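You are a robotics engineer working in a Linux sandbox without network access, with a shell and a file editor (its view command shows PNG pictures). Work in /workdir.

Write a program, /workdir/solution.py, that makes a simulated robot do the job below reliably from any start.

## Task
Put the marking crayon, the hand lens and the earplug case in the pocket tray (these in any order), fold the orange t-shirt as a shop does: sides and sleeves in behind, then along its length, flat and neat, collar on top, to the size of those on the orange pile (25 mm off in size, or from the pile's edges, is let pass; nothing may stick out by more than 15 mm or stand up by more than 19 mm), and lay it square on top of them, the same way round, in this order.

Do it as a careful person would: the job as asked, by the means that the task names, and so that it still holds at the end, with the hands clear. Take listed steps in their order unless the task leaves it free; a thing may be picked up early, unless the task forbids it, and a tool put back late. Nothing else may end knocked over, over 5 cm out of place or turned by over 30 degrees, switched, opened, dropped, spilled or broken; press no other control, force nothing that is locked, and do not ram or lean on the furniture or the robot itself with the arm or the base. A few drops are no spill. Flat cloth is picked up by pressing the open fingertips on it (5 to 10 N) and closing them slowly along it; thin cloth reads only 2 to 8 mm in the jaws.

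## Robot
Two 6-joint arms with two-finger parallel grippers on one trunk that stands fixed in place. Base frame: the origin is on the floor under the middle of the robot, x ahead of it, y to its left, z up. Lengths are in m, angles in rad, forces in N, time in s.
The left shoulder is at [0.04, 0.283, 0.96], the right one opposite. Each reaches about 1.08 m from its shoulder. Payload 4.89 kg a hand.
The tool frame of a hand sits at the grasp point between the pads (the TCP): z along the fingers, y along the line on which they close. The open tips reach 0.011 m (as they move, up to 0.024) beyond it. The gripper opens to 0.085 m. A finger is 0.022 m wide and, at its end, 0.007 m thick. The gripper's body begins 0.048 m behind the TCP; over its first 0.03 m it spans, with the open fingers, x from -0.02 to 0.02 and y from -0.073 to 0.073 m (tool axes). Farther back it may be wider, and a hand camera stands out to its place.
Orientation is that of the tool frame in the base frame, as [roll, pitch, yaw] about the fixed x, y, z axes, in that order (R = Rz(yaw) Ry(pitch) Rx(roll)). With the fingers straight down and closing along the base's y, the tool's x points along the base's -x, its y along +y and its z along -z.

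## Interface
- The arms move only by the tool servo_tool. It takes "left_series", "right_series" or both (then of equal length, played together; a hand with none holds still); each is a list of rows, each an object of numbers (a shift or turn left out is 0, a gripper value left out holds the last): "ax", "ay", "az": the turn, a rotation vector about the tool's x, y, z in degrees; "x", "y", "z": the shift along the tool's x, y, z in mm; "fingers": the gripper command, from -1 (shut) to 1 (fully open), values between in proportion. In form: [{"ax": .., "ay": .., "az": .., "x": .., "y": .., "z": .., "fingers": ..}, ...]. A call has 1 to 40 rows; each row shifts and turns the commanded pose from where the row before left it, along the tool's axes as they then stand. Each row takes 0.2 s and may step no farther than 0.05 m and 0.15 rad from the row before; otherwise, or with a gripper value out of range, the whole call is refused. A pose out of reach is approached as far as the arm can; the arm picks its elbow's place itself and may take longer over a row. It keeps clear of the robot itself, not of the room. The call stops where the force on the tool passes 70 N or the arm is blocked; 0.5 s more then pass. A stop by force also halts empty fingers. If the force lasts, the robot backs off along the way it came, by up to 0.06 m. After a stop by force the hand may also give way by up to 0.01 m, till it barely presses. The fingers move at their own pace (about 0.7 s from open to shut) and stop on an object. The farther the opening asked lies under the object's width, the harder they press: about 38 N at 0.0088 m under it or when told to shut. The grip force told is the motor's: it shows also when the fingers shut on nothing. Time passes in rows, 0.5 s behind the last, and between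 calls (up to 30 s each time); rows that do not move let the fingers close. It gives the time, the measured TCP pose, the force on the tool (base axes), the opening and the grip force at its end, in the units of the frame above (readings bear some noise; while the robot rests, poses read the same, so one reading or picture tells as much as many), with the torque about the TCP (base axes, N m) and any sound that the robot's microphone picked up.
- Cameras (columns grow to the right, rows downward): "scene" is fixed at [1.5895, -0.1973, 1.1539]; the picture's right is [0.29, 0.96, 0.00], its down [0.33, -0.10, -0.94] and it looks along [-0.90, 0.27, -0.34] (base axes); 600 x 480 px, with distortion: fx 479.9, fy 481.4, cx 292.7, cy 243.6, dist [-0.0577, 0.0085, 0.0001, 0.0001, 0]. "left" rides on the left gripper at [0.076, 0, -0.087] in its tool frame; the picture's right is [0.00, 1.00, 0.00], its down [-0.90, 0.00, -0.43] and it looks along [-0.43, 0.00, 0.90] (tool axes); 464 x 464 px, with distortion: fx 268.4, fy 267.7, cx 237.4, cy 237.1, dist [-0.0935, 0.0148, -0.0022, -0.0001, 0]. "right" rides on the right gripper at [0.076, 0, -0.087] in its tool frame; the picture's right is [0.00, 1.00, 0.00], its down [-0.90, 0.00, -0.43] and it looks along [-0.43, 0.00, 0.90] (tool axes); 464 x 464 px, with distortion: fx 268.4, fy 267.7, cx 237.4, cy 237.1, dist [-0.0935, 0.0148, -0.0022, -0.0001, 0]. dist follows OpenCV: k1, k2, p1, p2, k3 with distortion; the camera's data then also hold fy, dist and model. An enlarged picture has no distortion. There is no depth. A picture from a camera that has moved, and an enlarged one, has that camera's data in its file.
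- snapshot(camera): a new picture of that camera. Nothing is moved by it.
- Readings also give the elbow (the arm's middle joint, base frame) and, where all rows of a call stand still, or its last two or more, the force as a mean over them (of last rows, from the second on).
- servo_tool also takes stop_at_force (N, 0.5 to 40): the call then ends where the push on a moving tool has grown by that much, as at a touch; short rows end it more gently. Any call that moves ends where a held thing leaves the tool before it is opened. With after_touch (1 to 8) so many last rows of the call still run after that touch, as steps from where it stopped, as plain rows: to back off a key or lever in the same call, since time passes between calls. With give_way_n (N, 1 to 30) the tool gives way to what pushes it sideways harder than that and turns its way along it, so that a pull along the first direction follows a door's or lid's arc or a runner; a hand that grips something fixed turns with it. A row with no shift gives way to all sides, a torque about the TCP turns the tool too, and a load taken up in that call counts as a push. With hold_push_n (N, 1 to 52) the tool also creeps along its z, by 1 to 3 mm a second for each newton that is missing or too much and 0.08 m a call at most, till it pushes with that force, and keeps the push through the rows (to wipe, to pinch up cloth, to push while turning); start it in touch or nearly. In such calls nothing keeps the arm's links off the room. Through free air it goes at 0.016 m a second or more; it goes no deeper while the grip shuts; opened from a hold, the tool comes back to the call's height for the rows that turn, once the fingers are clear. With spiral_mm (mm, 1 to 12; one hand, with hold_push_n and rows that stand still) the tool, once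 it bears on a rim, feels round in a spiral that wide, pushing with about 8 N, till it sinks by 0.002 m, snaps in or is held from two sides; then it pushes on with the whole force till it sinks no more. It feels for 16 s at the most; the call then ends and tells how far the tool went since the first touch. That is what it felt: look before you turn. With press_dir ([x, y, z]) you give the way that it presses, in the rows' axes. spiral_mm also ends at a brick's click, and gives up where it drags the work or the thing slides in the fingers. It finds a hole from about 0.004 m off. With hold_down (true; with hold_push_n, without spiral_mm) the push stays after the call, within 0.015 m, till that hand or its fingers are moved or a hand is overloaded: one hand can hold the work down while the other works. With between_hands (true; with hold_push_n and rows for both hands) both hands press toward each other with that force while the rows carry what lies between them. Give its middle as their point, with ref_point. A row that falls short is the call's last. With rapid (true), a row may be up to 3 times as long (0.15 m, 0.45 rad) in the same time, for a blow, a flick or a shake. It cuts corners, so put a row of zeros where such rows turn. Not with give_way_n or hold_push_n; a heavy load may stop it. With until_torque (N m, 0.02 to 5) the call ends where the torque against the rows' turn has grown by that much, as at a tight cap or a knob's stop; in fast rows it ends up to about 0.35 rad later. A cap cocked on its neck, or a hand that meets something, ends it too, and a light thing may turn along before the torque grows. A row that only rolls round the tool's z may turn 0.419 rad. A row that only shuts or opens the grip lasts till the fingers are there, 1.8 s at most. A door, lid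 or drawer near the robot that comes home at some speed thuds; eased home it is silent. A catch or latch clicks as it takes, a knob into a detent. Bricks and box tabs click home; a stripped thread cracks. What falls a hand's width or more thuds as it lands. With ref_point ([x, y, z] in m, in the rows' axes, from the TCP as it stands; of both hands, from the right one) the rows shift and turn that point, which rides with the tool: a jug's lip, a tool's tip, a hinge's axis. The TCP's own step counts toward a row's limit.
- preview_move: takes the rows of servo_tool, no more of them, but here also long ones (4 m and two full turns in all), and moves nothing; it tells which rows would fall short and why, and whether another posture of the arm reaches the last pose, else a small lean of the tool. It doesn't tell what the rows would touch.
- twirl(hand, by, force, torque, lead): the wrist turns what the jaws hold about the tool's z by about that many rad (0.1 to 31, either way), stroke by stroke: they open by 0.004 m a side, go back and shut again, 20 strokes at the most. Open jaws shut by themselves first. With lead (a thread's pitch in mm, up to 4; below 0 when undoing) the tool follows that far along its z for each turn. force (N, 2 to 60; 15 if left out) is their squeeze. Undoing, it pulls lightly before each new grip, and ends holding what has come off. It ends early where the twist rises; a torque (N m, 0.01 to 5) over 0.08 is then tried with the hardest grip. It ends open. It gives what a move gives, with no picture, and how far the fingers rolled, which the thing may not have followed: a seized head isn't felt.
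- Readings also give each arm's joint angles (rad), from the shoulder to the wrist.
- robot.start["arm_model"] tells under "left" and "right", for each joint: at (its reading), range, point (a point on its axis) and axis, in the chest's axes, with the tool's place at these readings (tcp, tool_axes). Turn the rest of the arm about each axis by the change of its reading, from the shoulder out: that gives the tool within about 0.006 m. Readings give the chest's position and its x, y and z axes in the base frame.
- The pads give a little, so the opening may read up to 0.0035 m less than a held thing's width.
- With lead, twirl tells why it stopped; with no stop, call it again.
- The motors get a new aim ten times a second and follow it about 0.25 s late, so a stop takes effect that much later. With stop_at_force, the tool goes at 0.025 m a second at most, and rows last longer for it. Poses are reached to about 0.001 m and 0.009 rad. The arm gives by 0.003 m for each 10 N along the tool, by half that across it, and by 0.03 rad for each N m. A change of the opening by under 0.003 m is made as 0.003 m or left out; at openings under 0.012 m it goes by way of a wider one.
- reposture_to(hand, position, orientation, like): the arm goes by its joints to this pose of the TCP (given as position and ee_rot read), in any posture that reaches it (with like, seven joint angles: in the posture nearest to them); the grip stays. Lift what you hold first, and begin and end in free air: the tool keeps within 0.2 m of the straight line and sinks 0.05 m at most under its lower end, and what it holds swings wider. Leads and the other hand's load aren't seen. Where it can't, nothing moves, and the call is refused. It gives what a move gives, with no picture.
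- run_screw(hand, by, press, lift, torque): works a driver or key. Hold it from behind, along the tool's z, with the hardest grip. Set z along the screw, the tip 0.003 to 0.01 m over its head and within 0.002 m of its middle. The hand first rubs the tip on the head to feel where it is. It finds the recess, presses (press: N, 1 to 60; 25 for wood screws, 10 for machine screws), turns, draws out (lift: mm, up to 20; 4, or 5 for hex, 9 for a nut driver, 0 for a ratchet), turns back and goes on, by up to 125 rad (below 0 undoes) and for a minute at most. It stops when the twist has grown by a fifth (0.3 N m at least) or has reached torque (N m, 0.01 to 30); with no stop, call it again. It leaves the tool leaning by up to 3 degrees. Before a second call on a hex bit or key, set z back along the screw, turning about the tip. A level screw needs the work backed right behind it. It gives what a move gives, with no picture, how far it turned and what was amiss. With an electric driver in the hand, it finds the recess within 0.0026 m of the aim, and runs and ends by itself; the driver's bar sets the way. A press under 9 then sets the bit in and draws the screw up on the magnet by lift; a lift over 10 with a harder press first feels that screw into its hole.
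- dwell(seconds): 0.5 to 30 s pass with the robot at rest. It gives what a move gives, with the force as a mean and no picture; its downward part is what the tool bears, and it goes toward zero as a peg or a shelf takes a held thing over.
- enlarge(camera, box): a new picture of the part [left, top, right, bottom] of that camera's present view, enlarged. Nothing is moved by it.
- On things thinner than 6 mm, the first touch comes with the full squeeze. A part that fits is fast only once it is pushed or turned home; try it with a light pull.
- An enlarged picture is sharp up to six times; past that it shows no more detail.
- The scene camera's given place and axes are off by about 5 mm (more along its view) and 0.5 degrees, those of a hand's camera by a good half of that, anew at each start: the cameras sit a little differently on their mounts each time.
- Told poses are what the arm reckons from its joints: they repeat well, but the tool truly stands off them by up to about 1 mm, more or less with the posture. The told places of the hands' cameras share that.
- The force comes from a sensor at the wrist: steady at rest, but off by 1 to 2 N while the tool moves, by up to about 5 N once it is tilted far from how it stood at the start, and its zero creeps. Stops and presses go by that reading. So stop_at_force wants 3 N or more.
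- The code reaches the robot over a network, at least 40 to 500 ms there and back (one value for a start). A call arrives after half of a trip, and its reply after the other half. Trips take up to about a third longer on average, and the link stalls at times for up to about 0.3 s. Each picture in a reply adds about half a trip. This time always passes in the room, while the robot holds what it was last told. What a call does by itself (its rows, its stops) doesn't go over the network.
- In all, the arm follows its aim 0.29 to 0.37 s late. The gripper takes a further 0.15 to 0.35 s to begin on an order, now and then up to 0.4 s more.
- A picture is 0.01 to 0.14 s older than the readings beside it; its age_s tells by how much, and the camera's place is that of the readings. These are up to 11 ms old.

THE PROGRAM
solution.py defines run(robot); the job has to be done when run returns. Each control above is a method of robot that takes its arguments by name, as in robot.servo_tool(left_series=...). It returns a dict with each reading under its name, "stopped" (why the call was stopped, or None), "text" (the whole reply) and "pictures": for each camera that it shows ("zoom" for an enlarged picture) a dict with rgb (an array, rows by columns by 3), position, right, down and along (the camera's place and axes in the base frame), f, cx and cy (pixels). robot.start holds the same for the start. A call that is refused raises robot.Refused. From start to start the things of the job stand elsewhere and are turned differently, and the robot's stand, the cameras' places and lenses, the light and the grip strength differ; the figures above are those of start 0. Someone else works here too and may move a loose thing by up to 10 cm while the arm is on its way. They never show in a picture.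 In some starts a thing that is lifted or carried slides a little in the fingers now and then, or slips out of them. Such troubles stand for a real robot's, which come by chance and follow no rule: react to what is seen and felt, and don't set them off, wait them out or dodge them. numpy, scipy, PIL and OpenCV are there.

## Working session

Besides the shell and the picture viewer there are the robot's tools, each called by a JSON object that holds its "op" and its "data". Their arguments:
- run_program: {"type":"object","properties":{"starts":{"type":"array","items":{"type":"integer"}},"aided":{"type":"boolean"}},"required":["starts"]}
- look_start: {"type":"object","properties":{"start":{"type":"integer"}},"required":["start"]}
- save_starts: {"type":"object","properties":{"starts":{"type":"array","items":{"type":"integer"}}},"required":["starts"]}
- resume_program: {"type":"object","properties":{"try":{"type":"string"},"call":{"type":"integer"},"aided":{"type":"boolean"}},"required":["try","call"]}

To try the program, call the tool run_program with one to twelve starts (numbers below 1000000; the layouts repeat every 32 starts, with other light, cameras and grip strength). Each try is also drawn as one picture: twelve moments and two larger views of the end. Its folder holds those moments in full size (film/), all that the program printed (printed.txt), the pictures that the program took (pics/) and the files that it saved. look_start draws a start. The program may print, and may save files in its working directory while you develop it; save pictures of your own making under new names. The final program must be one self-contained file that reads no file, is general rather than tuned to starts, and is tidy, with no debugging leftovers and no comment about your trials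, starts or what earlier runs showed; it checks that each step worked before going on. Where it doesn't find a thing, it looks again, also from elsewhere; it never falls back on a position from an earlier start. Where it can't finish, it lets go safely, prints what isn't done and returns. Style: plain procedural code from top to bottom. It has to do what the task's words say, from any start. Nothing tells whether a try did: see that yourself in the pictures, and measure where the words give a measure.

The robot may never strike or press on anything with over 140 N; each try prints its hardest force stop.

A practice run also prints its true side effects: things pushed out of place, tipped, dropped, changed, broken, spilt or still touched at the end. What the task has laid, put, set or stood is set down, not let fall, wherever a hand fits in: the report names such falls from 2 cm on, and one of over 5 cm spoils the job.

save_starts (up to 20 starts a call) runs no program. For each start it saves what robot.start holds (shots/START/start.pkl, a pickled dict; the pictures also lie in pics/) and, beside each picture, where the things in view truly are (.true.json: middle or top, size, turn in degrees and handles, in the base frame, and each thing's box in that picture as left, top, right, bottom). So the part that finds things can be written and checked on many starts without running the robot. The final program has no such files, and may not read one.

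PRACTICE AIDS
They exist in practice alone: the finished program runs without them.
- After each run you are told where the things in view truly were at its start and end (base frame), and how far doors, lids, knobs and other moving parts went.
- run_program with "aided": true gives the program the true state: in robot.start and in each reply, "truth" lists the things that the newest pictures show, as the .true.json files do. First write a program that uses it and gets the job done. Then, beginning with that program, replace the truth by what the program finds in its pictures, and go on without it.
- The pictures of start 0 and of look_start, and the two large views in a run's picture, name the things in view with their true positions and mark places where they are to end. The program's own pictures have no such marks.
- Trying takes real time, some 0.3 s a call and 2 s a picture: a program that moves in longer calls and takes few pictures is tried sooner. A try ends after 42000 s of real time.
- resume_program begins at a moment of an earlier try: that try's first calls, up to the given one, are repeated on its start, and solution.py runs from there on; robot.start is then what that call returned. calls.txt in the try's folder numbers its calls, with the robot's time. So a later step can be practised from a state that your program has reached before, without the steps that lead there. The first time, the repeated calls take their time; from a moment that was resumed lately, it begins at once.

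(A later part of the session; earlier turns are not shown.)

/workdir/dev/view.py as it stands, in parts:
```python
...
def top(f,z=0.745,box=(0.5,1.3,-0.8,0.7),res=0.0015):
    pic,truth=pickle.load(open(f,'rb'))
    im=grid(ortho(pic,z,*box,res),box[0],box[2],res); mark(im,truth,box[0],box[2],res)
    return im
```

```bash
cd /workdir; cat src/b_vision.py; cat dev/tv.py; cat dev/view.py; cat solution.py | head -150
```

```text
# ---------------------------------------------------------------- vision


def picture(camera, box=None):
    robot = state["robot"]
    reply = robot.snapshot(camera=camera) if box is None else robot.enlarge(camera=camera, box=box)
    pic = dict(reply["pictures"][camera if box is None else "zoom"], camera=camera)
    state["truth"] = reply.get("truth"); state["n"] = state.get("n", 0) + 1  #DBG
    pickle.dump((pic, reply.get("truth")), open("p%03d_%s_%s.pkl" % (state["n"], state.get("tag", ""), camera), "wb"))  #DBG
    return pic


def project(pic, points):
    """Pixels of base-frame points, and their undistorted directions in the picture."""
    d = np.asarray(points, float) - pic["position"]
    depth = np.maximum(d @ pic["along"], 1e-3)
    x, y = d @ pic["right"] / depth, d @ pic["down"] / depth
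    u, v = x, y
    if pic.get("dist") is not None:
        k1, k2, p1, p2, k3 = pic["dist"]
        r2 = np.minimum(x * x + y * y, 2.5)
        gain = 1 + r2 * (k1 + r2 * (k2 + r2 * k3))
        u = x * gain + 2 * p1 * x * y + p2 * (r2 + 2 * x * x)
        v = y * gain + p1 * (r2 + 2 * y * y) + 2 * p2 * x * y
    return pic["cx"] + pic["f"] * u, pic["cy"] + pic.get("fy", pic["f"]) * v, x, y


def top_view(pic, z, box=(0.42, 1.26, -1.0, 0.9), res=0.002):
    """A hand's picture laid on the level z (rows along x, columns along y), scaled so that the table is white."""
    x, y = np.meshgrid(np.arange(box[0], box[1], res), np.arange(box[2], box[3], res), indexing="ij")
    u, v, right, down = project(pic, np.stack([x, y, np.full_like(x, z)], -1))
    height, width = pic["rgb"].shape[:2]
    clear_of_fingers = (down < 0.1) | ((np.abs(right) < 0.24) & (down < 0.5))
    seen = (u > 1) & (u < width - 2) & (v > 1) & (v < height - 2) & clear_of_fingers
    rgb = cv2.remap(pic["rgb"], np.clip(u, -9, 9999).astype(np.float32), np.clip(v, -9, 9999).astype(np.float32),
                    cv2.INTER_LINEAR).astype(np.float32)
    pixels = pic["rgb"][:height * 3 // 5:3, ::3].reshape(-1, 3).astype(np.float32)
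    grey = pixels[(np.ptp(pixels, axis=1) < 0.22 * pixels.max(1)) & (pixels.max(1) > 70)]
    white = np.percentile(grey, 65, axis=0) if len(grey) > 100 else np.full(3, 160.0)
    rgb = (rgb / white).astype(np.float32)
    hue, saturation, value = cv2.split(cv2.cvtColor(rgb, cv2.COLOR_RGB2HSV))
    return dict(rgb=rgb, hue=hue, saturation=saturation, value=value, seen=seen, x=x, y=y, res=res)


def disc(view, diameter):
    n = int(diameter / view["res"]) | 1
    return cv2.getStructuringElement(cv2.MORPH_ELLIPSE, (n, n))


def opened(view, mask, diameter):
    return cv2.morphologyEx(mask.astype(np.uint8), cv2.MORPH_OPEN, disc(view, diameter)) > 0


def closed(view, mask, diameter):
    return cv2.morphologyEx(mask.astype(np.uint8), cv2.MORPH_CLOSE, disc(view, diameter)) > 0


def grown(view, mask, margin):
    return cv2.dilate(mask.astype(np.uint8), disc(view, 2 * margin)) > 0


def coloured(view, name):
    low, high, saturation = dict(orange=(3, 33, 0.42), yellow=(37, 64, 0.45), green=(95, 175, 0.3),
                                 blue=(200, 240, 0.36), purple=(242, 352, 0.2))[name]
    return (view["seen"] & (view["hue"] > low) & (view["hue"] < high)
            & (view["saturation"] > saturation) & (view["value"] > 0.14))


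def blobs(view, mask, least_area):
    """The connected parts of a mask with their holes filled, the largest first."""
    labels, count = ndimage.label(mask)
    areas = np.bincount(labels.ravel())[1:] * view["res"] ** 2
    return [ndimage.binary_fill_holes(labels == i + 1) for i in np.argsort(-areas) if areas[i] >= least_area]


def points_of(view, mask):
    return np.stack([view["x"][mask], view["y"][mask]], -1)


def rectangle(points):
    """The least rectangle round the points; its heading is that of the long side."""
    centre, (a, b), angle = cv2.minAreaRect((points * 1000).astype(np.float32))
    if a < b:
        a, b, angle = b, a, angle + 90
    return dict(centre=np.array(centre) / 1000, length=a / 1000, width=b / 1000, heading=wrap(angle, 180))


def inside(rect, points, margin=0.0):
    local = turned(np.asarray(points) - rect["centre"], -rect["heading"])
    return (np.abs(local[..., 0]) < rect["length"] / 2 + margin) & (np.abs(local[..., 1]) < rect["width"] / 2 + margin)


def covers(view, rect, margin=0.0):
    return inside(rect, np.stack([view["x"], view["y"]], -1), margin)


def corners_of(rect):
    signs = np.array([[-1, -1], [-1, 1], [1, 1], [1, -1]])
    return rect["centre"] + turned(signs * [rect["length"] / 2, rect["width"] / 2], rect["heading"])


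def wholly_seen(view, mask):
    return not (grown(view, mask, 0.006) & ~view["seen"]).any()


def find_table_edge(views):
    """The x of the table's near edge: the sharp line along y that all views have at the same place."""
    scores = []
    for view in views:
        grey = cv2.blur(view["rgb"].mean(2), (21, 1))
        step = np.abs(grey[3:] - grey[:-3])
        fair = ndimage.minimum_filter(view["seen"] & (view["saturation"] < 0.2), (9, 21))[2:-1]
        sharp = step - ndimage.median_filter(step, (15, 1))
        scores.append((np.minimum(sharp, 0.03) * fair).sum(1) / np.maximum(fair.sum(1), 150))
    score = np.min([ndimage.maximum_filter1d(s, 7) for s in scores], 0) + 0.2 * np.mean(scores, 0)
    x = views[0]["x"][2:-1, 0]
    return float(x[np.argmax(np.where(x < 0.8, score, -1))])


def find_tray(pic):
    view = top_view(pic, TABLE + 0.024)
    for blob in blobs(view, opened(view, closed(view, coloured(view, "blue"), 0.008), 0.004), 0.012):
        rect = rectangle(points_of(view, opened(view, blob, 0.02) | (view["x"] < 0)) if opened(view, blob, 0.02).any() else points_of(view, blob))
        if 0.19 < rect["length"] < 0.26 and 0.115 < rect["width"] < 0.18:
            return rect
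    return None


def find_pile(pic):
    view = top_view(pic, TABLE + 0.032)
    for blob in blobs(view, opened(view, coloured(view, "orange"), 0.008), 0.06):
        rect = rectangle(points_of(view, blob))
        filled = blob.sum() * view["res"] ** 2 / (rect["length"] * rect["width"])
        if filled > 0.85 and 1.15 < rect["length"] / rect["width"] < 1.45 and wholly_seen(view, blob):
            return rect
    return None


ITEMS = {"earplug case": (0.055, 0.038), "marking crayon": (0.09, 0.018), "hand lens": (0.055, 0.025)}


def lens_ring(view, allowed):
    """The middle of the hand lens's black ring: the darkest round spot without colour."""
    chroma = view["saturation"] * view["value"]
    black = np.clip(0.62 - view["value"], 0, 0.35) * (chroma < 0.13) * view["seen"] * allowed
    spot = cv2.filter2D(black, -1, disc(view, 0.022) / disc(view, 0.022).sum())
    around = cv2.filter2D(black, -1, disc(view, 0.06) / disc(view, 0.06).sum())
    score = spot - 1.2 * around
    best = np.unravel_index(np.argmax(score), score.shape)
    return np.array([view["x"][best], view["y"][best]]) if score[best] > 0.06 else None


def lens_heading(view, ring):
    """The way from the ring to the steel cover: both of the cover's sides show as edges there."""
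    grey = cv2.GaussianBlur(view["rgb"].mean(2), (0, 0), 0.0007 / view["res"])
    plain = ~grown(view, view["saturation"] * view["value"] > 0.25, 0.002)
    gx, gy = [np.where(plain, g, 0) / view["res"] for g in np.gradient(grey)]
    origin = np.array([view["x"][0, 0], view["y"][0, 0]])

    def edge(angle, along, across, normal):
        spots = ring + turned(np.stack(np.broadcast_arrays(along, across), -1), angle)
        index = np.moveaxis((spots - origin) / view["res"], -1, 0)
        n = unit(angle + normal)
        slope = n[0] * ndimage.map_coordinates(gx, index, order=1) + n[1] * ndimage.map_coordinates(gy, index, order=1)
        return np.sqrt(np.abs(slope.mean(1)).max())

    run = np.linspace(0.016, 0.037, 12)[None]
    side = np.linspace(0.006, 0.016, 11)[:, None]
    end = np.linspace(0.036, 0.048, 13)[:, None]
    return max(range(-180, 180, 4), key=lambda a: edge(a, run, side, 90) + edge(a, run, -side, 90)
               + edge(a, end, np.linspace(-0.007, 0.007, 8)[None], 0))


def find_item(view, name, allowed):
    """Middle and heading of a small item among the allowed pixels of a view, or None."""
    length, width = ITEMS[name]
    if name == "hand lens":
        ring = lens_ring(view, allowed)
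        if ring is None:
            return None
        angle = lens_heading(view, ring)
        return dict(centre=ring + 0.014 * unit(angle), heading=wrap(angle, 180), length=length, width=width)
    mask = coloured(view, "green" if name == "earplug case" else "yellow") & allowed
    found = blobs(view, opened(view, closed(view, mask, 0.4 * width), 0.004), 0.25 * length * width)
    if not found:
        return None
    return dict(rectangle(points_of(view, found[0])), length=length, width=width)

import sys,glob,json
exec(open('/workdir/src/a_base.py').read()+open('/workdir/src/b_vision.py').read())
for d in sorted(glob.glob('runs/007_start*')):
    L=lambda n: pickle.load(open(f'{d}/{n}.pkl','rb'))
    (l,tl),(r,tr),(z,tz)=L('o_l'),L('o_r'),L('lens')
    T={t['name']:t for t in tl+tr if 'centre' in t}
    piles=[t for t in tr if t['name'].startswith('folded')]
    t0=time.time()
    e=find_table_edge([top_view(l,TABLE),top_view(r,TABLE)])
    tray=find_tray(l); pile=find_pile(r)
    out=[d[-7:],'edge %.3f'%e]
    f=lambda a,t,off: 'None' if a is None else '%s %.0f'%(np.round((a['centre']-t['centre'][:2])*1000),wrap(a['heading']-t['yaw']-off,180))
    if 'pocket tray' in T: out+=['tray',f(tray,T['pocket tray'],90)]
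    out+=['pile',f(pile,max(piles,key=lambda t:t['centre'][2]),90) if piles else pile is not None]
    v=top_view(r,TABLE+0.009); al=(v['x']>e)&(v['y']>-0.62)&(v['x']<1.2)
    for n,off in (('earplug case',0),('marking crayon',90),('hand lens',90)): out+=[n[:3],f(find_item(v,n,al),T[n],off)]
    c=T['hand lens']['centre']; v=top_view(z,TABLE+0.011,(c[0]-.08,c[0]+.08,c[1]-.08,c[1]+.08),0.0008)
    out+=['close',f(find_item(v,'hand lens',v['seen']),T['hand lens'],90),'%.1fs'%(time.time()-t0)]
    print(*out)
import sys; sys.path.insert(0,'/workdir/dev')
from lib0 import *
def grid(im,x0,y0,res,step=0.1):
    im=im[:,:,::-1].copy()
    for x in np.arange(np.ceil(x0/step)*step,x0+im.shape[0]*res,step):
        r=int(round((x-x0)/res)); cv2.line(im,(0,r),(8,r),(0,255,0),1); cv2.putText(im,'%.2f'%x,(10,r+4),0,0.4,(0,255,0),1)
        for y in np.arange(np.ceil(y0/step)*step,y0+im.shape[1]*res,step):
            cv2.drawMarker(im,(int(round((y-y0)/res)),r),(0,255,0),cv2.MARKER_CROSS,5,1)
    for y in np.arange(np.ceil(y0/step)*step,y0+im.shape[1]*res,step):
        c=int(round((y-y0)/res)); cv2.putText(im,'%.2f'%y,(c-15,12),0,0.4,(0,255,0),1)
    return im
def mark(im,truth,x0,y0,res):
    for t in truth or []:
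        if t['name']=='orange t-shirt':
            for k,p in enumerate(t['own_corners']+[t['neck']]):
                c=(int((p[1]-y0)/res),int((p[0]-x0)/res)); cv2.circle(im,c,4,(255,255,0),1); cv2.putText(im,'0123N'[k],(c[0]+5,c[1]),0,0.5,(255,255,0),1)
def top(f,z=0.745,box=(0.5,1.3,-0.8,0.7),res=0.0015):
    pic,truth=pickle.load(open(f,'rb'))
    im=grid(ortho(pic,z,*box,res),box[0],box[2],res); mark(im,truth,box[0],box[2],res)
    return im
import time, pickle, os
import numpy as np, cv2
from scipy.spatial.transform import Rotation as Rot

S = {}
DOWN = np.array([[-1., 0, 0], [0, 1, 0], [0, 0, -1]])

def init(robot):
    S['robot'] = robot; S['last'] = robot.start; S['n'] = 0; S['t0'] = time.time()

def pose(h):
    r = S['last']
    return np.array(r[h + '_position'], float), Rot.from_euler('xyz', r[h + '_ee_rot']).as_matrix()

def ori(yaw=0, lean=0, toward=0):
    """fingers down, turned by yaw (deg) about z, then the fingers lean by lean (deg) toward the heading toward (deg)"""
    a = np.radians(toward)
    ax = np.array([np.sin(a), -np.cos(a), 0])
    return Rot.from_rotvec(ax * np.radians(lean)).as_matrix() @ Rot.from_euler('z', yaw, degrees=True).as_matrix() @ DOWN

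def to_rows(h, poses, fingers=None):
    p, R = pose(h); rows = []
    for i, (q, Q) in enumerate(poses):
        d = R.T @ (np.array(q) - p) * 1000; w = np.degrees(Rot.from_matrix(R.T @ Q).as_rotvec())
        row = dict(x=d[0], y=d[1], z=d[2], ax=w[0], ay=w[1], az=w[2])
        row = {k: float(v) for k, v in row.items()}
        if fingers is not None:
            row['fingers'] = float(fingers[i] if np.ndim(fingers) else fingers)
        rows.append(row); p, R = np.array(q), Q
    return rows

def interp(a, b, n):
    w = Rot.from_matrix(a[1].T @ b[1]).as_rotvec()
    return [(a[0] + (np.array(b[0]) - a[0]) * t, a[1] @ Rot.from_rotvec(w * t).as_matrix()) for t in np.arange(1, n + 1) / n]

def nsteps(a, b, step, turn=0.14):
    return max(1, int(np.ceil(max(np.linalg.norm(np.array(b[0]) - a[0]) / step, Rot.from_matrix(a[1].T @ b[1]).magnitude() / turn))))

def servo(**kw):
    r = S['robot'].servo_tool(**kw); S['last'] = r
    if r['stopped']: print('STOPPED', r['stopped'])
    return r

def go(left=None, right=None, step=0.045, fl=None, fr=None, **kw):
    """left/right: list of (p, R) waypoints, same length"""
    W = {h: w for h, w in (('left', left), ('right', right)) if w is not None}
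    W = {h: ([w] if isinstance(w, tuple) else w) for h, w in W.items()}
    cur = {h: pose(h) for h in W}; P = {h: [] for h in W}
    for i in range(len(next(iter(W.values())))):
        nx = {h: (np.array(W[h][i][0], float), cur[h][1] if W[h][i][1] is None else W[h][i][1]) for h in W}
        n = max(nsteps(cur[h], nx[h], step) for h in W)
        for h in W: P[h] += interp(cur[h], nx[h], n)
        cur = nx
    N = len(next(iter(P.values())))
    for s in range(0, N, 40):
        r = servo(**{h + '_series': to_rows(h, P[h][s:s + 40], fl if h == 'left' else fr) for h in W}, **kw)
        if r['stopped']: break
    return r

def snap(cam, name=None, box=None):
    r = S['robot'].snapshot(camera=cam) if box is None else S['robot'].enlarge(camera=cam, box=box)
    pic = r['pictures'][cam if box is None else 'zoom']
    if name:
        pickle.dump((pic, r.get('truth')), open(name + '.pkl', 'wb'))
        cv2.imwrite(name + '.png', pic['rgb'][:, :, ::-1])
    return pic

def log(*a):
    print('[%.0f|%.1f]' % (time.time() - S['t0'], S['last']['time']), *a, flush=True)

def project(pic, P):
    d = np.asarray(P, float) - pic['position']
    z = d @ np.array(pic['along']); z = np.where(z > 1e-3, z, np.nan)
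    x = d @ np.array(pic['right']) / z; y = d @ np.array(pic['down']) / z
    if pic.get('dist') is not None:
        k1, k2, p1, p2, k3 = pic['dist']; r2 = x * x + y * y
        g = np.where(r2 < 2.2, 1 + k1 * r2 + k2 * r2 ** 2 + k3 * r2 ** 3, np.nan)
        x, y = x * g + 2 * p1 * x * y + p2 * (r2 + 2 * x * x), y * g + p1 * (r2 + 2 * y * y) + 2 * p2 * x * y
    return np.stack([pic['cx'] + pic['f'] * x, pic['cy'] + pic.get('fy', pic['f']) * y], -1)

def ray(pic, uv):
    uv = np.asarray(uv, float).reshape(-1, 1, 2)
    K = np.array([[pic['f'], 0, pic['cx']], [0, pic.get('fy', pic['f']), pic['cy']], [0, 0, 1]])
    n = cv2.undistortPoints(uv, K, np.array(pic['dist'], float) if pic.get('dist') is not None else None).reshape(-1, 2)
    return n[:, :1] * pic['right'] + n[:, 1:] * pic['down'] + pic['along']

def on_plane(pic, uv, z):
    d = ray(pic, uv)
    return pic['position'] + d * ((z - pic['position'][2]) / d[:, 2])[:, None]

def ortho(pic, z, x0, x1, y0, y1, res):
    """rows: x grows downward; columns: y grows to the right"""
    X, Y = np.meshgrid(np.arange(x0, x1, res), np.arange(y0, y1, res), indexing='ij')
    uv = np.nan_to_num(project(pic, np.stack([X, Y, np.full_like(X, z)], -1)), nan=-99).astype(np.float32)
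    return cv2.remap(pic['rgb'], uv[..., 0], uv[..., 1], cv2.INTER_LINEAR)

def fing(gap):
    return float(np.clip(gap / 0.085 * 2 - 1, -1, 1))

def st(h):
    r = S['last']
    return '%s p=%s F=%s gap=%.4f grip=%.0f' % (h, np.round(r[h + '_position'], 4), r[h + '_wrist_force'], r[h + '_finger_gap'], r[h + '_grip_force'])

def look_box(cam, P, half):
    pic = S['robot'].start['pictures'][cam] if 'cams' not in S else S['cams'][cam]
    if cam != 'scene':
        p, R = pose(cam)
        pic = dict(pic, position=p + R @ [0.076, 0, -0.087], right=R @ [0, 1, 0], down=R @ [-0.903, 0, -0.43], along=R @ [-0.43, 0, 0.903])
    u, v = project(pic, np.array(P, float))
    H, W = pic['rgb'].shape[:2]
    u = np.clip(u, half, W - half); v = np.clip(v, half, H - half)
    return [int(u - half), int(v - half), int(u + half), int(v + half)]

def shirt(r=None):
    for t in (r or S['last']).get('truth') or []:
        if t['name'] == 'orange t-shirt':
            return {k: t[k] for k in ('own_corners', 'neck', 'lies_open', 'top_z')}

def variant():
    return int(os.getcwd().split('start')[-1]) // 32

def both(rows, hands=('left', 'right'), **kw):
    return servo(**{h + '_series': rows for h in hands}, **kw)

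def rep(tag, cam='scene'):
    snap(cam, tag); log(tag, st('left'), st('right'), shirt())

def overview(tag):
    go(left=((0.66, 0.16, 1.28), ori()), right=((0.66, -0.3, 1.28), ori()), fl=1, fr=1)
    snap('left', tag + '_l', [0, 0, 464, 464]); snap('right', tag + '_r', [0, 0, 464, 464]); log(tag, shirt())

def start_no():
    return int(os.getcwd().split('start')[-1])

def heap_map(t):
    A = np.array([[0.799, 0.279], [0.816, 0.214], [0.855, 0.137], [0.681, 0.019], [0.793, -0.131]])
    B = np.array(t['own_corners'] + [t['neck']])[:, :2]
    a, b = A - A.mean(0), B - B.mean(0)
    th = np.arctan2((a[:, 0] * b[:, 1] - a[:, 1] * b[:, 0]).sum(), (a * b).sum())
    M = np.array([[np.cos(th), -np.sin(th)], [np.sin(th), np.cos(th)]])
    return (lambda p: np.r_[M @ (np.array(p[:2]) - A.mean(0)) + B.mean(0), p[2:]]), np.degrees(th)

def run(robot):
    init(robot); v = [1, 3, 4, 5, 6, 14, 17, 20, 22, 25, 28, 29].index(start_no()); print('variant', v, time.time())
    go(left=((0.68, 0.3, 1.28), ori()), right=((0.68, -0.42, 1.28), ori()))
    snap('left', 'o_l'); snap('right', 'o_r')
    r = robot.snapshot(camera='right'); T = {t['name']: t for t in r['truth'] if 'centre' in t}
    hm, th = heap_map(T['orange t-shirt']); c = T['orange t-shirt']['centre']
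    lens = T['hand lens']['centre']
    go(left=((0.72, c[1] + 0.12, 1.12), ori()), right=((min(0.86, lens[0] - 0.05), lens[1], 0.92), ori(0, 15, 0)))
```

View /workdir/start0/pics/000_scene.png

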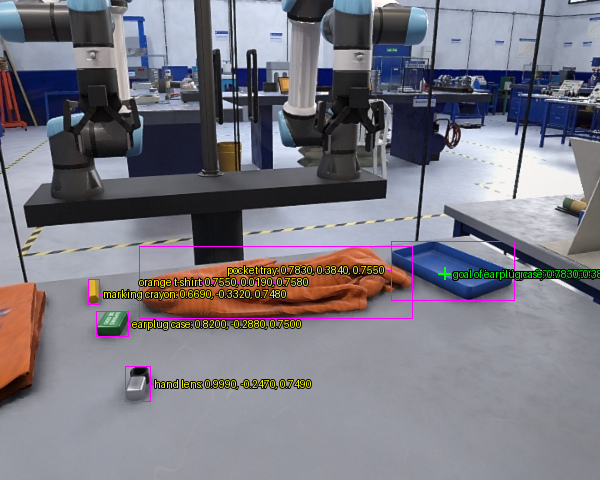

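```bash
cd /workdir; ls runs; ls runs/006_start0 runs/007_start1; sed -n 150,200p solution.py; cat runs/007_start1/printed.txt | head -30; python3 -c "
import json
for t in json.load(open('shots/0/pics/000_scene.true.json')): print(t)
" 2>/dev/null || ls shots/0 shots/0/*
```

```text
002_start1
004_start0
005_start0
006_start0
006_start128
006_start160
006_start32
006_start64
006_start96
007_start1
007_start14
007_start17
007_start20
007_start22
007_start25
007_start28
007_start29
007_start3
007_start4
007_start5
007_start6
runs/006_start0:
calls.txt
film
film.png
gl.pkl
gl.png
gr.pkl
gr.png
o_l.pkl
o_l.png
o_r.pkl
o_r.png
pics
printed.txt
s1.pkl
s1.png
s2.pkl
s2.png
s3.pkl
s3.png
s4.pkl
s4.png
s5.pkl
s5.png
solution.py

runs/007_start1:
calls.txt
film
film.png
gl.pkl
gl.png
gr.pkl
gr.png
heap.pkl
heap.png
lens.pkl
lens.png
o_l.pkl
o_l.png
o_r.pkl
o_r.png
pics
printed.txt
solution.py
    go(left=((0.72, c[1] + 0.12, 1.12), ori()), right=((min(0.86, lens[0] - 0.05), lens[1], 0.92), ori(0, 15, 0)))
    snap('left', 'heap', look_box('left', c, 200)); snap('right', 'lens', look_box('right', lens, 110))
    RR, RL = ori(90 + th), ori(-90 + th)
    pr, pl = hm((0.715, -0.14, 0.782)), hm((0.803, 0.255, 0.7655)); up = np.array([0, 0, 0.07])
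    go(left=(pl + up, RL), right=(pr + up, RR), fl=fing(0.04), fr=fing(0.04))
    go(left=(pl, RL), right=(pr, RR), step=0.025)
    L = lambda s: log(s, st('left'), st('right'))
    L('down')
    m = v % 4
    if m == 0: both([dict(fingers=-1)])
    if m == 1: both([dict(fingers=f, x=0.3 * (-1) ** i) for i, f in enumerate([fing(0.032), fing(0.024), fing(0.016), -1, -1, -1])])
    if m == 2: both([dict(fingers=f, z=-0.5) for f in [fing(0.028), fing(0.016), -1, -1]] + [dict(z=-2)] * 2)
    if m == 3: both([dict(fingers=f, z=-0.5) for f in [fing(0.028), fing(0.016), fing(0.008), fing(0.008)]]); L('half'); both([dict(fingers=-1, z=-2), dict(z=-2), dict(z=-2)])
    L('shut')
    both([dict(z=-10)] * 2); L('up')
    k = v // 4
    if k == 0: both([dict(fingers=-1)])
    if k == 1: both([dict(fingers=-0.98, z=-1), dict(fingers=-1, z=-1), dict(z=-1)])
    if k == 2: both([dict(fingers=-0.92, z=-1), dict(z=-1), dict(fingers=-1, z=-1), dict(z=-1)])
    L('again')
    both([dict(z=-40)] * 3); L('lift'); snap('left', 'gl'); snap('right', 'gr')
variant 0 1798585002.7229908
[53|12.1] down left p=[0.8468 0.3025 0.7675] F=[-0.6, -0.5, 7.9] gap=0.0408 grip=2 right p=[ 0.7367 -0.0866  0.7821] F=[0.4, 0.2, 0.5] gap=0.0396 grip=0
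[170|14.3] shut left p=[0.8468 0.3029 0.769 ] F=[-1.0, 0.1, 8.7] gap=0.0060 grip=12 right p=[ 0.7367 -0.0873  0.7828] F=[-0.8, -0.2, 1.9] gap=0.0080 grip=19
[259|16.1] up left p=[0.846  0.3028 0.7853] F=[-0.2, -0.4, 0.0] gap=0.0048 grip=20 right p=[ 0.7366 -0.0871  0.8019] F=[0.2, 0.4, -0.1] gap=0.0076 grip=18
[305|17.1] again left p=[0.846  0.3028 0.7853] F=[0.0, -0.5, 0.0] gap=0.0048 grip=20 right p=[ 0.7366 -0.0871  0.802 ] F=[0.3, 0.3, -0.1] gap=0.0076 grip=18
[366|18.5] lift left p=[0.8455 0.3023 0.9053] F=[-0.4, -0.1, -0.7] gap=0.0048 grip=20 right p=[ 0.7369 -0.0869  0.9215] F=[0.4, 0.8, -0.7] gap=0.0076 grip=18
time_s
things
```

```bash
cd /workdir; cat runs/006_start0/printed.txt | cut -c1-420 | tail -12; sed -n '/^def run/,$p' runs/006_start0/solution.py; python3 - <<'E'
import sys; sys.path.insert(0,'dev')
from view import *
ims=[top(f'runs/006_start{s}/o_{h}.pkl',box=(0.4,1.2,-0.85,0.6),res=0.002) for s in (0,64) for h in 'rl']
cv2.imwrite('tmp/a.png',np.vstack([np.hstack(ims[:2]),np.hstack(ims[2:])]))
import json
d=json.load(open('shots/0/pics/000_scene.true.json'))
for t in d['things']: print(t)
E
```

```text
variant 0 1798581056.182042
[43|4.6] down left p=[0.8036 0.2546 0.768 ] F=[-0.8, 0.0, 6.5] gap=0.0409 grip=2 right p=[ 0.7525 -0.2145  0.7703] F=[-0.7, -0.2, 6.3] gap=0.0403 grip=1
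[460|12.5] shut left p=[0.8034 0.2544 0.7698] F=[-0.7, 0.4, 7.9] gap=0.0073 grip=6 right p=[ 0.7521 -0.2142  0.7716] F=[-1.3, 0.9, 8.5] gap=0.0064 grip=16
[608|16.3] s1 left p=[0.6184 0.2779 1.2761] F=[0.5, -4.4, -1.3] gap=0.0045 grip=38 right p=[ 0.6209 -0.2791  1.2772] F=[-0.2, 4.4, -1.8] gap=0.0048 grip=38 {'own_corners': [[0.625, 0.311, 1.252], [0.632, 0.169, 0.87], [0.661, -0.216, 0.869], [0.564, -0.209, 1.052]], 'neck': [0.634, -0.193, 1.22], 'lies_open': 0.09, 'top_z': 1.291}
STOPPED stopped in row 1 (right hand): the force on the tool changed by as much as was asked; the commanded pose now lies on the row's line, as far along as the tool got
[707|19.4] s2 left p=[0.4199 0.2849 1.2009] F=[0.4, -4.0, -0.5] gap=0.0045 grip=38 right p=[ 0.4199 -0.2853  1.2013] F=[-0.1, 3.8, -1.0] gap=0.0048 grip=38 {'own_corners': [[0.427, 0.318, 1.177], [0.42, 0.174, 0.799], [0.459, -0.22, 0.794], [0.37, -0.201, 0.979]], 'neck': [0.437, -0.201, 1.143], 'lies_open': 0.1, 'top_z': 1.215}
[782|21.8] s3 left p=[0.42   0.2848 1.2005] F=[0.3, -4.3, -0.6] gap=0.0045 grip=38 right p=[ 0.4202 -0.2855  1.2002] F=[0.2, 4.2, -0.5] gap=0.0048 grip=38 {'own_corners': [[0.427, 0.318, 1.177], [0.427, 0.176, 0.787], [0.456, -0.217, 0.789], [0.389, -0.205, 0.975]], 'neck': [0.445, -0.212, 1.132], 'lies_open': 0.09, 'top_z': 1.214}
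[933|26.6] s4 left p=[0.9514 0.2847 0.8011] F=[-0.4, -4.4, -1.9] gap=0.0045 grip=38 right p=[ 0.9507 -0.2877  0.8012] F=[-1.0, 4.3, 1.0] gap=0.0048 grip=38 {'own_corners': [[0.968, 0.319, 0.783], [0.602, 0.18, 0.749], [0.609, -0.254, 0.741], [0.771, -0.19, 0.749]], 'neck': [0.967, -0.203, 0.749], 'lies_open': 0.53, 'top_z': 0.812}
[1048|33.9] o {'own_corners': [[0.953, 0.258, 0.744], [0.613, 0.18, 0.748], [0.612, -0.258, 0.741], [0.77, -0.198, 0.75]], 'neck': [0.967, -0.207, 0.741], 'lies_open': 0.55, 'top_z': 0.809}
[1050|33.9] s5 left p=[0.6608 0.1598 1.2816] F=[0.3, -0.4, -0.1] gap=0.0851 grip=0 right p=[ 0.6602 -0.2991  1.2807] F=[-0.4, -0.4, 0.3] gap=0.0848 grip=0 {'own_corners': [[0.953, 0.258, 0.744], [0.613, 0.18, 0.748], [0.612, -0.258, 0.741], [0.77, -0.198, 0.75]], 'neck': [0.967, -0.207, 0.741], 'lies_open': 0.55, 'top_z': 0.809}
def run(robot):
    init(robot); v = variant(); print('variant', v, time.time())
    if v == 3:
        go(left=((0.62, 0.2, 0.80), ori(0)), right=((0.62, -0.2, 0.80), ori(0)))
        for g in (0.085, 0.06, 0.04, 0.02, 0):
            go(right=((0.60, -0.2, 0.775), None), fr=fing(g)); both([{}] * 3, ['right'])
            go(right=((0.60, -0.2, 0.74), None), stop_at_force=4); log(g, st('right'))
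            both([{}] * 3, ['right'], hold_push_n=7); log(g, st('right'))
        go(right=((0.60, -0.2, 0.85), None))
        go(right=[((0.8, -0.37, 0.85), None), ((0.8, -0.37, 0.775), None)])
        for i in range(4):
            go(right=((0.8, -0.385 - 0.015 * i, 0.775), None), stop_at_force=15); log('push', st('right'))
        go(right=[((0.8, -0.37, 0.775), None), ((0.8, -0.37, 0.85), None), ((0.8, -0.54, 0.85), None)])
        go(right=((0.8, -0.54, 0.77), None), stop_at_force=4); log('top', st('right'))
        both([{}] * 3, ['right'], hold_push_n=20); log(st('right'))
        go(right=((0.75, -0.54, 1.1), None)); rep('pile', 'right'); print(S['last']['truth'])
        return
    RR, RL = ori(90), ori(-90)
    pr = {0: (0.752, -0.215, 0.768), 1: (0.715, -0.14, 0.782), 2: (0.752, -0.215, 0.768), 4: (0.70, -0.005, 0.78), 5: (0.752, -0.215, 0.768)}[v]
    pl = (0.803, 0.255, 0.7655)
    if v == 2: pl = (0.815, -0.008, 0.786); RL = ori(-55)
    if v == 5: pl = (0.672, 0.24, 0.7665)
    pr, pl = np.array(pr), np.array(pl); up = np.array([0, 0, 0.07])
    go(left=(pl + up, RL), right=(pr + up, RR), fl=fing(0.04), fr=fing(0.04))
    go(left=(pl, RL), right=(pr, RR), step=0.02); log('down', st('left'), st('right'))
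    shut(('left', 'right')); log('shut', st('left'), st('right'))
    snap('left', 'gl'); snap('right', 'gr')
    half = {0: 0.28, 1: 0.26, 2: 0.14, 4: 0.22, 5: 0.26}[v]
    zl = 1.28 if v != 2 else 1.35
    go(left=[(pl + [0, 0, 0.15], RL), ((0.62, half, zl), ori(-90))], right=[(pr + [0, 0, 0.15], RR), ((0.62, -half, zl), RR)])
    rep('s1')
    go(left=((0.42, half, 1.2), None), right=((0.42, -half, 1.2), None))
    go(left=((0.42, half + 0.1, 1.2), None), right=((0.42, -half - 0.1, 1.2), None), stop_at_force=3)
    rep('s2')
    both([dict(y=y) for y in (80, 0, -130, 0, 130, 0, -80, 0)], ['left', 'right'][:0] or ['left'], rapid=True) if False else None
    a, b = pose('left'), pose('right')
    sh = [(0.08, 0), (0.08, 0), (-0.05, 0), (-0.05, 0), (0.08, 0), (0.08, 0), (0, 0), (0, 0)]
    servo(left_series=to_rows('left', [(a[0] + [dx, 0, dz], a[1]) for dx, dz in sh]), right_series=to_rows('right', [(b[0] + [dx, 0, dz], b[1]) for dx, dz in sh]), rapid=True)
    rep('s3')
    ya, yb = a[0][1], b[0][1]
    path = [(0.45, 0.86, 0), (0.6, 0.82, 10), (0.95, 0.80, 30)]
    go(left=[((x, ya, z), ori(-90, l, 0)) for x, z, l in path], right=[((x, yb, z), ori(90, l, 0)) for x, z, l in path])
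    rep('s4')
    both([dict(fingers=0)] * 3)
    go(left=((0.95, ya, 0.9), None), right=((0.95, yb, 0.9), None))
    overview('o'); rep('s5')
{'name': 'marking crayon', 'centre': [0.669, -0.332, 0.748], 'size': [0.019, 0.09, 0.016], 'yaw': -85.0, 'tilt': 0, 'foot_top_z': [0.74, 0.756], 'box': [88, 279, 99, 304]}
{'name': 'pocket tray', 'top': [0.783, 0.384, 0.744], 'size': [0.134, 0.214], 'yaw': -75.0}
{'name': 'hand lens', 'centre': [0.999, -0.247, 0.749], 'size': [0.025, 0.055, 0.018], 'yaw': -101.0, 'tilt': 0, 'foot_top_z': [0.74, 0.758], 'box': [125, 366, 150, 401]}
{'name': 'earplug case', 'centre': [0.82, -0.288, 0.75], 'size': [0.055, 0.038, 0.02], 'yaw': -13.0, 'tilt': 0, 'foot_top_z': [0.74, 0.76], 'box': [96, 311, 128, 336]}
{'name': 'orange t-shirt', 'centre': [0.755, 0.019, 0.758], 'corners': [[0.72, -0.233, 0.764], [0.778, -0.234, 0.769], [0.825, 0.267, 0.75], [0.644, 0.268, 0.75]], 'top_z': 0.807, 'own_corners': [[0.799, 0.279, 0.742], [0.816, 0.214, 0.742], [0.855, 0.137, 0.773], [0.681, 0.019, 0.768]], 'lies_open': 0.28, 'neck': [0.793, -0.131, 0.755], 'box': [139, 246, 412, 318]}
{'name': 'pocket tray', 'centre': [0.783, 0.384, 0.755], 'size': [0.14, 0.22, 0.03], 'yaw': -75.0, 'tilt': 0, 'foot_top_z': [0.74, 0.77], 'box': [391, 241, 514, 300]}
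```

View /workdir/tmp/a.png

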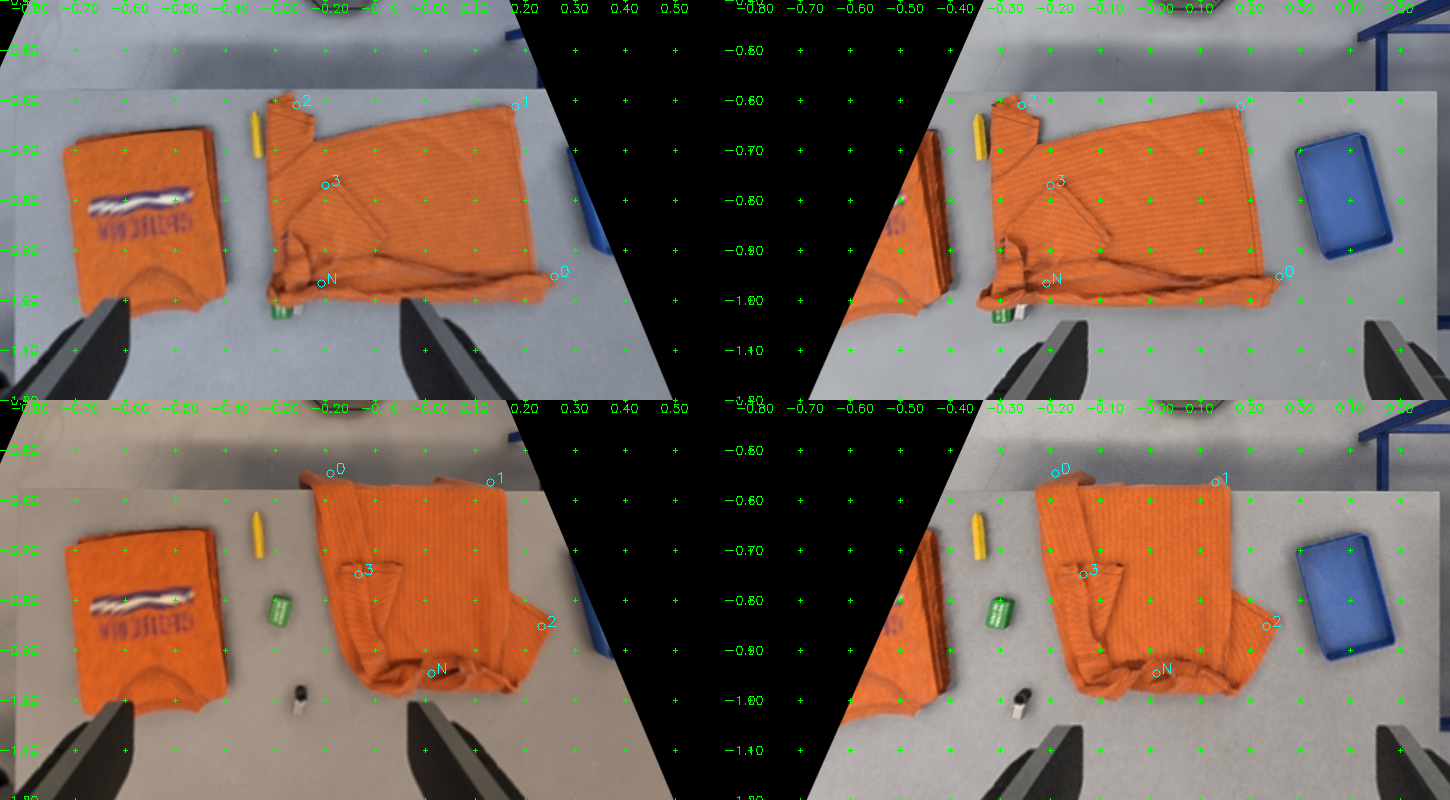

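```bash
cd /workdir; tail -3 runs/006_start32/printed.txt | cut -c1-420; python3 - <<'E'
import sys; sys.path.insert(0,'dev')
from view import *
ims=[top(f'runs/006_start{s}/o_{h}.pkl',box=(0.4,1.2,-0.85,0.6),res=0.002) for s in (32,) for h in 'rl']
s=[cv2.resize(cv2.imread(f'runs/006_start32/s{i}.png'),(483,386)) for i in (2,4,5)]
a=np.hstack(ims); b=np.hstack(s)
b=cv2.resize(b,(a.shape[1],386))
cv2.imwrite('tmp/a.png',np.vstack([a,b]))
E
```

```text
[860|29.7] s4 left p=[0.9511 0.2679 0.8022] F=[-1.1, -4.2, -3.5] gap=0.0047 grip=19 right p=[ 0.9509 -0.2673  0.8015] F=[-0.9, 5.1, -1.3] gap=0.0043 grip=29 {'own_corners': [[0.967, 0.303, 0.786], [0.572, 0.265, 0.742], [0.583, -0.241, 0.622], [0.879, -0.162, 0.76]], 'neck': [0.783, -0.278, 0.742], 'lies_open': 0.68, 'top_z': 0.801}
[968|37.6] o {'own_corners': [[0.956, 0.284, 0.744], [0.576, 0.268, 0.742], [0.573, -0.242, 0.622], [0.876, -0.159, 0.761]], 'neck': [0.781, -0.278, 0.742], 'lies_open': 0.7, 'top_z': 0.797}
[970|37.6] s5 left p=[0.6616 0.16   1.2802] F=[0.3, -0.3, 0.2] gap=0.0853 grip=0 right p=[ 0.6596 -0.3015  1.2784] F=[-0.4, 0.4, -0.6] gap=0.0849 grip=0 {'own_corners': [[0.956, 0.284, 0.744], [0.576, 0.268, 0.742], [0.573, -0.242, 0.622], [0.876, -0.159, 0.761]], 'neck': [0.781, -0.278, 0.742], 'lies_open': 0.7, 'top_z': 0.797}
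```

View /workdir/tmp/a.png

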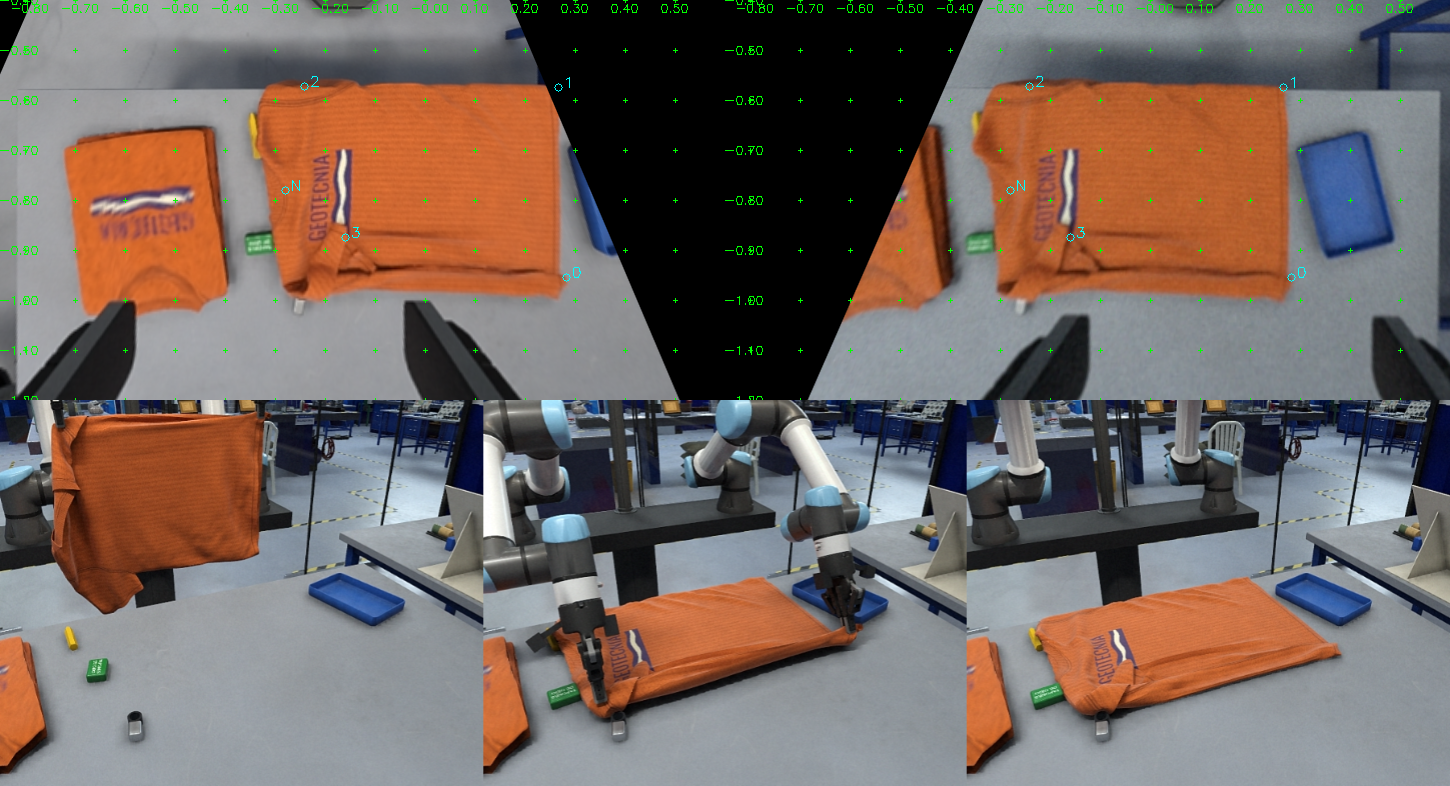

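```bash
cd /workdir; cp solution.py tmp/exp007.py; cat > solution.py <<'E'
import time
def run(robot):
    t=time.time()
    for i in range(3):
        robot.servo_tool(left_series=[dict(z=-5)]*5)
    print('t', t, time.time())
E
head -5 runs/007_start1/calls.txt | cut -c1-200
python3 - <<'E'
import json,numpy as np,pickle,glob
for s in range(32):
    T={}
    for f in glob.glob(f'shots/{s}/pics/*.true.json'):
        for t in json.load(open(f))['things']:
            if 'centre' in t: T[t['name']]=t
    p=[t for n,t in T.items() if n.startswith('folded')]
    p=max(p,key=lambda t:t['centre'][2]) if p else None
    tr=T.get('pocket tray'); sh=T['orange t-shirt']
    print(s,'pile',p and (p['centre'][:2],p['yaw']),'tray',tr and (tr['centre'][:2],tr['yaw']),'heap',sh['centre'][:2])
am=pickle.load(open('shots/0/start.pkl','rb'))['arm_model']
print([ (j['at'],j['range']) for j in am['left']['joints']] if 'joints' in am['left'] else am['left'])
E
```

```text
1 2.5 s servo_tool
2 2.8 s snapshot
3 3.1 s snapshot
4 3.5 s snapshot
5 6.7 s servo_tool
0 pile None tray ([0.783, 0.384], -75.0) heap [0.755, 0.019]
1 pile None tray ([0.79, 0.437], -81.0) heap [0.785, 0.069]
2 pile ([0.805, -0.504], -94.0) tray ([0.789, 0.451], -117.0) heap [0.836, 0.035]
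3 pile None tray ([0.715, 0.202], -95.0) heap [0.775, -0.167]
4 pile None tray ([0.83, 0.268], -80.0) heap [0.805, -0.083]
5 pile ([0.824, -0.281], -97.0) tray None heap [0.772, 0.305]
6 pile ([0.963, -0.583], -99.0) tray None heap [0.878, 0.019]
7 pile None tray ([0.768, 0.293], -74.0) heap [0.749, -0.094]
8 pile None tray ([0.852, 0.2], -88.0) heap [0.792, -0.133]
9 pile None tray None heap [0.796, 0.012]
10 pile ([0.827, -0.522], -90.0) tray None heap [0.811, 0.061]
11 pile ([0.813, -0.647], -91.0) tray ([0.742, 0.347], -69.0) heap [0.741, -0.042]
12 pile ([0.866, -0.587], -87.0) tray ([0.781, 0.4], -68.0) heap [0.772, 0.005]
13 pile None tray ([0.819, 0.378], -101.0) heap [0.767, 0.023]
14 pile ([0.897, -0.452], -96.0) tray ([0.841, 0.492], -83.0) heap [0.749, 0.106]
15 pile None tray ([0.744, 0.358], -82.0) heap [0.778, 0.022]
16 pile ([0.872, -0.642], -99.0) tray ([0.721, 0.258], -95.0) heap [0.799, -0.08]
17 pile None tray None heap [0.849, -0.101]
18 pile ([0.885, -0.675], -91.0) tray None heap [0.876, -0.108]
19 pile None tray ([0.742, 0.306], -80.0) heap [0.772, -0.095]
20 pile None tray None heap [0.822, 0.011]
21 pile None tray ([0.718, 0.303], -91.0) heap [0.708, -0.086]
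22 pile None tray ([0.714, 0.455], -89.0) heap [0.807, 0.067]
23 pile None tray None heap [0.837, -0.032]
24 pile None tray None heap [0.79, 0.014]
25 pile None tray None heap [0.804, 0.015]
26 pile None tray ([0.803, 0.347], -77.0) heap [0.793, -0.058]
27 pile None tray ([0.839, 0.319], -102.0) heap [0.798, -0.037]
28 pile None tray None heap [0.798, -0.137]
29 pile ([0.849, -0.546], -84.0) tray None heap [0.825, 0.017]
30 pile None tray ([0.761, 0.334], -97.0) heap [0.771, -0.063]
31 pile None tray None heap [0.794, 0.017]
{'at': [0.14451, 0.34819, 0.0, 1.53938, 1.88775, 1.57045, 0.14434], 'range': [[-2.96706, 2.96706], [-1.65806, 1.95477], [0.0, 0.0], [0.03491, 2.86234], [-1.15192, 4.76475], [-2.96706, 2.96706], [-3.05433, 3.05433]], 'point': [[0.06, 0.42, 0.0], [0.0401, 0.2834, 0.0], [0.0401, 0.2834, 0.0], [0.2025, 0.3922, 0.3995], [0.5711, 0.3385, 0.2774], [0.5528, 0.2128, 0.2774], [0.6518, 0.1984, 0.1774]], 'axis': [[0.0, 0.0, -1.0], [0.1441, 0.9896, 0.0], [0.0, 0.0, 0.0], [0.1441, 0.9896, 0.0], [-0.1441, -0.9896, 0.0], [0.9896, -0.1441, 0.0001], [-0.0001, 0.0003, 1.0]], 'slides': [False, False, False, False, False, False, False], 'tcp': [0.6518, 0.1984, 0.0354], 'tool_axes': [[-1.0, 0.0002, -0.0001], [0.0002, 1.0, -0.0003], [0.0001, -0.0003, -1.0]]}
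```

{"op": "resume_program", "data": {"try": "007_start1", "call": 1}}

```text
start 1: the program ran to its end; ended at 8 s after 3 calls; force stops 0; side effects: none; picture: runs/008_start1/film.png
truly, at the start (base frame, m): marking crayon middle [0.757, -0.277, 0.748], turned -32.0 degrees; pocket tray top [0.79, 0.437, 0.744], turned -81.0 degrees; hand lens middle [1.082, -0.188, 0.749], turned 72.0 degrees; earplug case middle [0.914, -0.211, 0.75], turned -118.0 degrees; orange t-shirt middle [0.785, 0.069, 0.758], its own corners (two of the hem, then the upper outer ends) [[0.843, 0.326, 0.742], [0.857, 0.26, 0.742], [0.891, 0.182, 0.773], [0.712, 0.074, 0.768]], the middle of its top edge [0.815, -0.082, 0.755], 28% lying open; pocket tray middle [0.79, 0.437, 0.755], turned -81.0 degrees
truly, at the end (base frame, m): marking crayon middle [0.757, -0.277, 0.748], turned -32.0 degrees; pocket tray top [0.79, 0.437, 0.744], turned -81.0 degrees; hand lens middle [1.082, -0.188, 0.749], turned 72.0 degrees; earplug case middle [0.914, -0.211, 0.75], turned -118.0 degrees; orange t-shirt middle [0.785, 0.069, 0.758], its own corners (two of the hem, then the upper outer ends) [[0.843, 0.326, 0.742], [0.857, 0.26, 0.742], [0.891, 0.182, 0.773], [0.712, 0.074, 0.768]], the middle of its top edge [0.815, -0.082, 0.755], 28% lying open
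t 1798586828.9744592 1798586836.61976
```

{"op": "resume_program", "data": {"try": "007_start3", "call": 1}}

```text
start 3: the program ran to its end; ended at 9 s after 3 calls; force stops 0; side effects: none; picture: runs/009_start3/film.png
truly, at the start (base frame, m): marking crayon middle [0.669, -0.456, 0.748], turned -101.0 degrees; pocket tray top [0.715, 0.202, 0.744], turned -95.0 degrees; hand lens middle [0.917, -0.369, 0.749], turned 50.0 degrees; earplug case middle [0.784, -0.479, 0.75], turned -30.0 degrees; orange t-shirt middle [0.775, -0.167, 0.758], its own corners (two of the hem, then the upper outer ends) [[0.85, 0.086, 0.742], [0.859, 0.019, 0.742], [0.888, -0.061, 0.773], [0.702, -0.158, 0.768]], the middle of its top edge [0.795, -0.32, 0.755], 28% lying open; pocket tray middle [0.715, 0.202, 0.755], turned -95.0 degrees
truly, at the end (base frame, m): marking crayon middle [0.669, -0.456, 0.748], turned -101.0 degrees; pocket tray top [0.715, 0.202, 0.744], turned -95.0 degrees; hand lens middle [0.917, -0.369, 0.749], turned 50.0 degrees; earplug case middle [0.784, -0.479, 0.75], turned -30.0 degrees; orange t-shirt middle [0.775, -0.167, 0.758], its own corners (two of the hem, then the upper outer ends) [[0.85, 0.086, 0.742], [0.859, 0.019, 0.742], [0.888, -0.061, 0.773], [0.702, -0.158, 0.768]], the middle of its top edge [0.795, -0.32, 0.755], 28% lying open
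t 1798586879.8386445 1798586888.5170553
```

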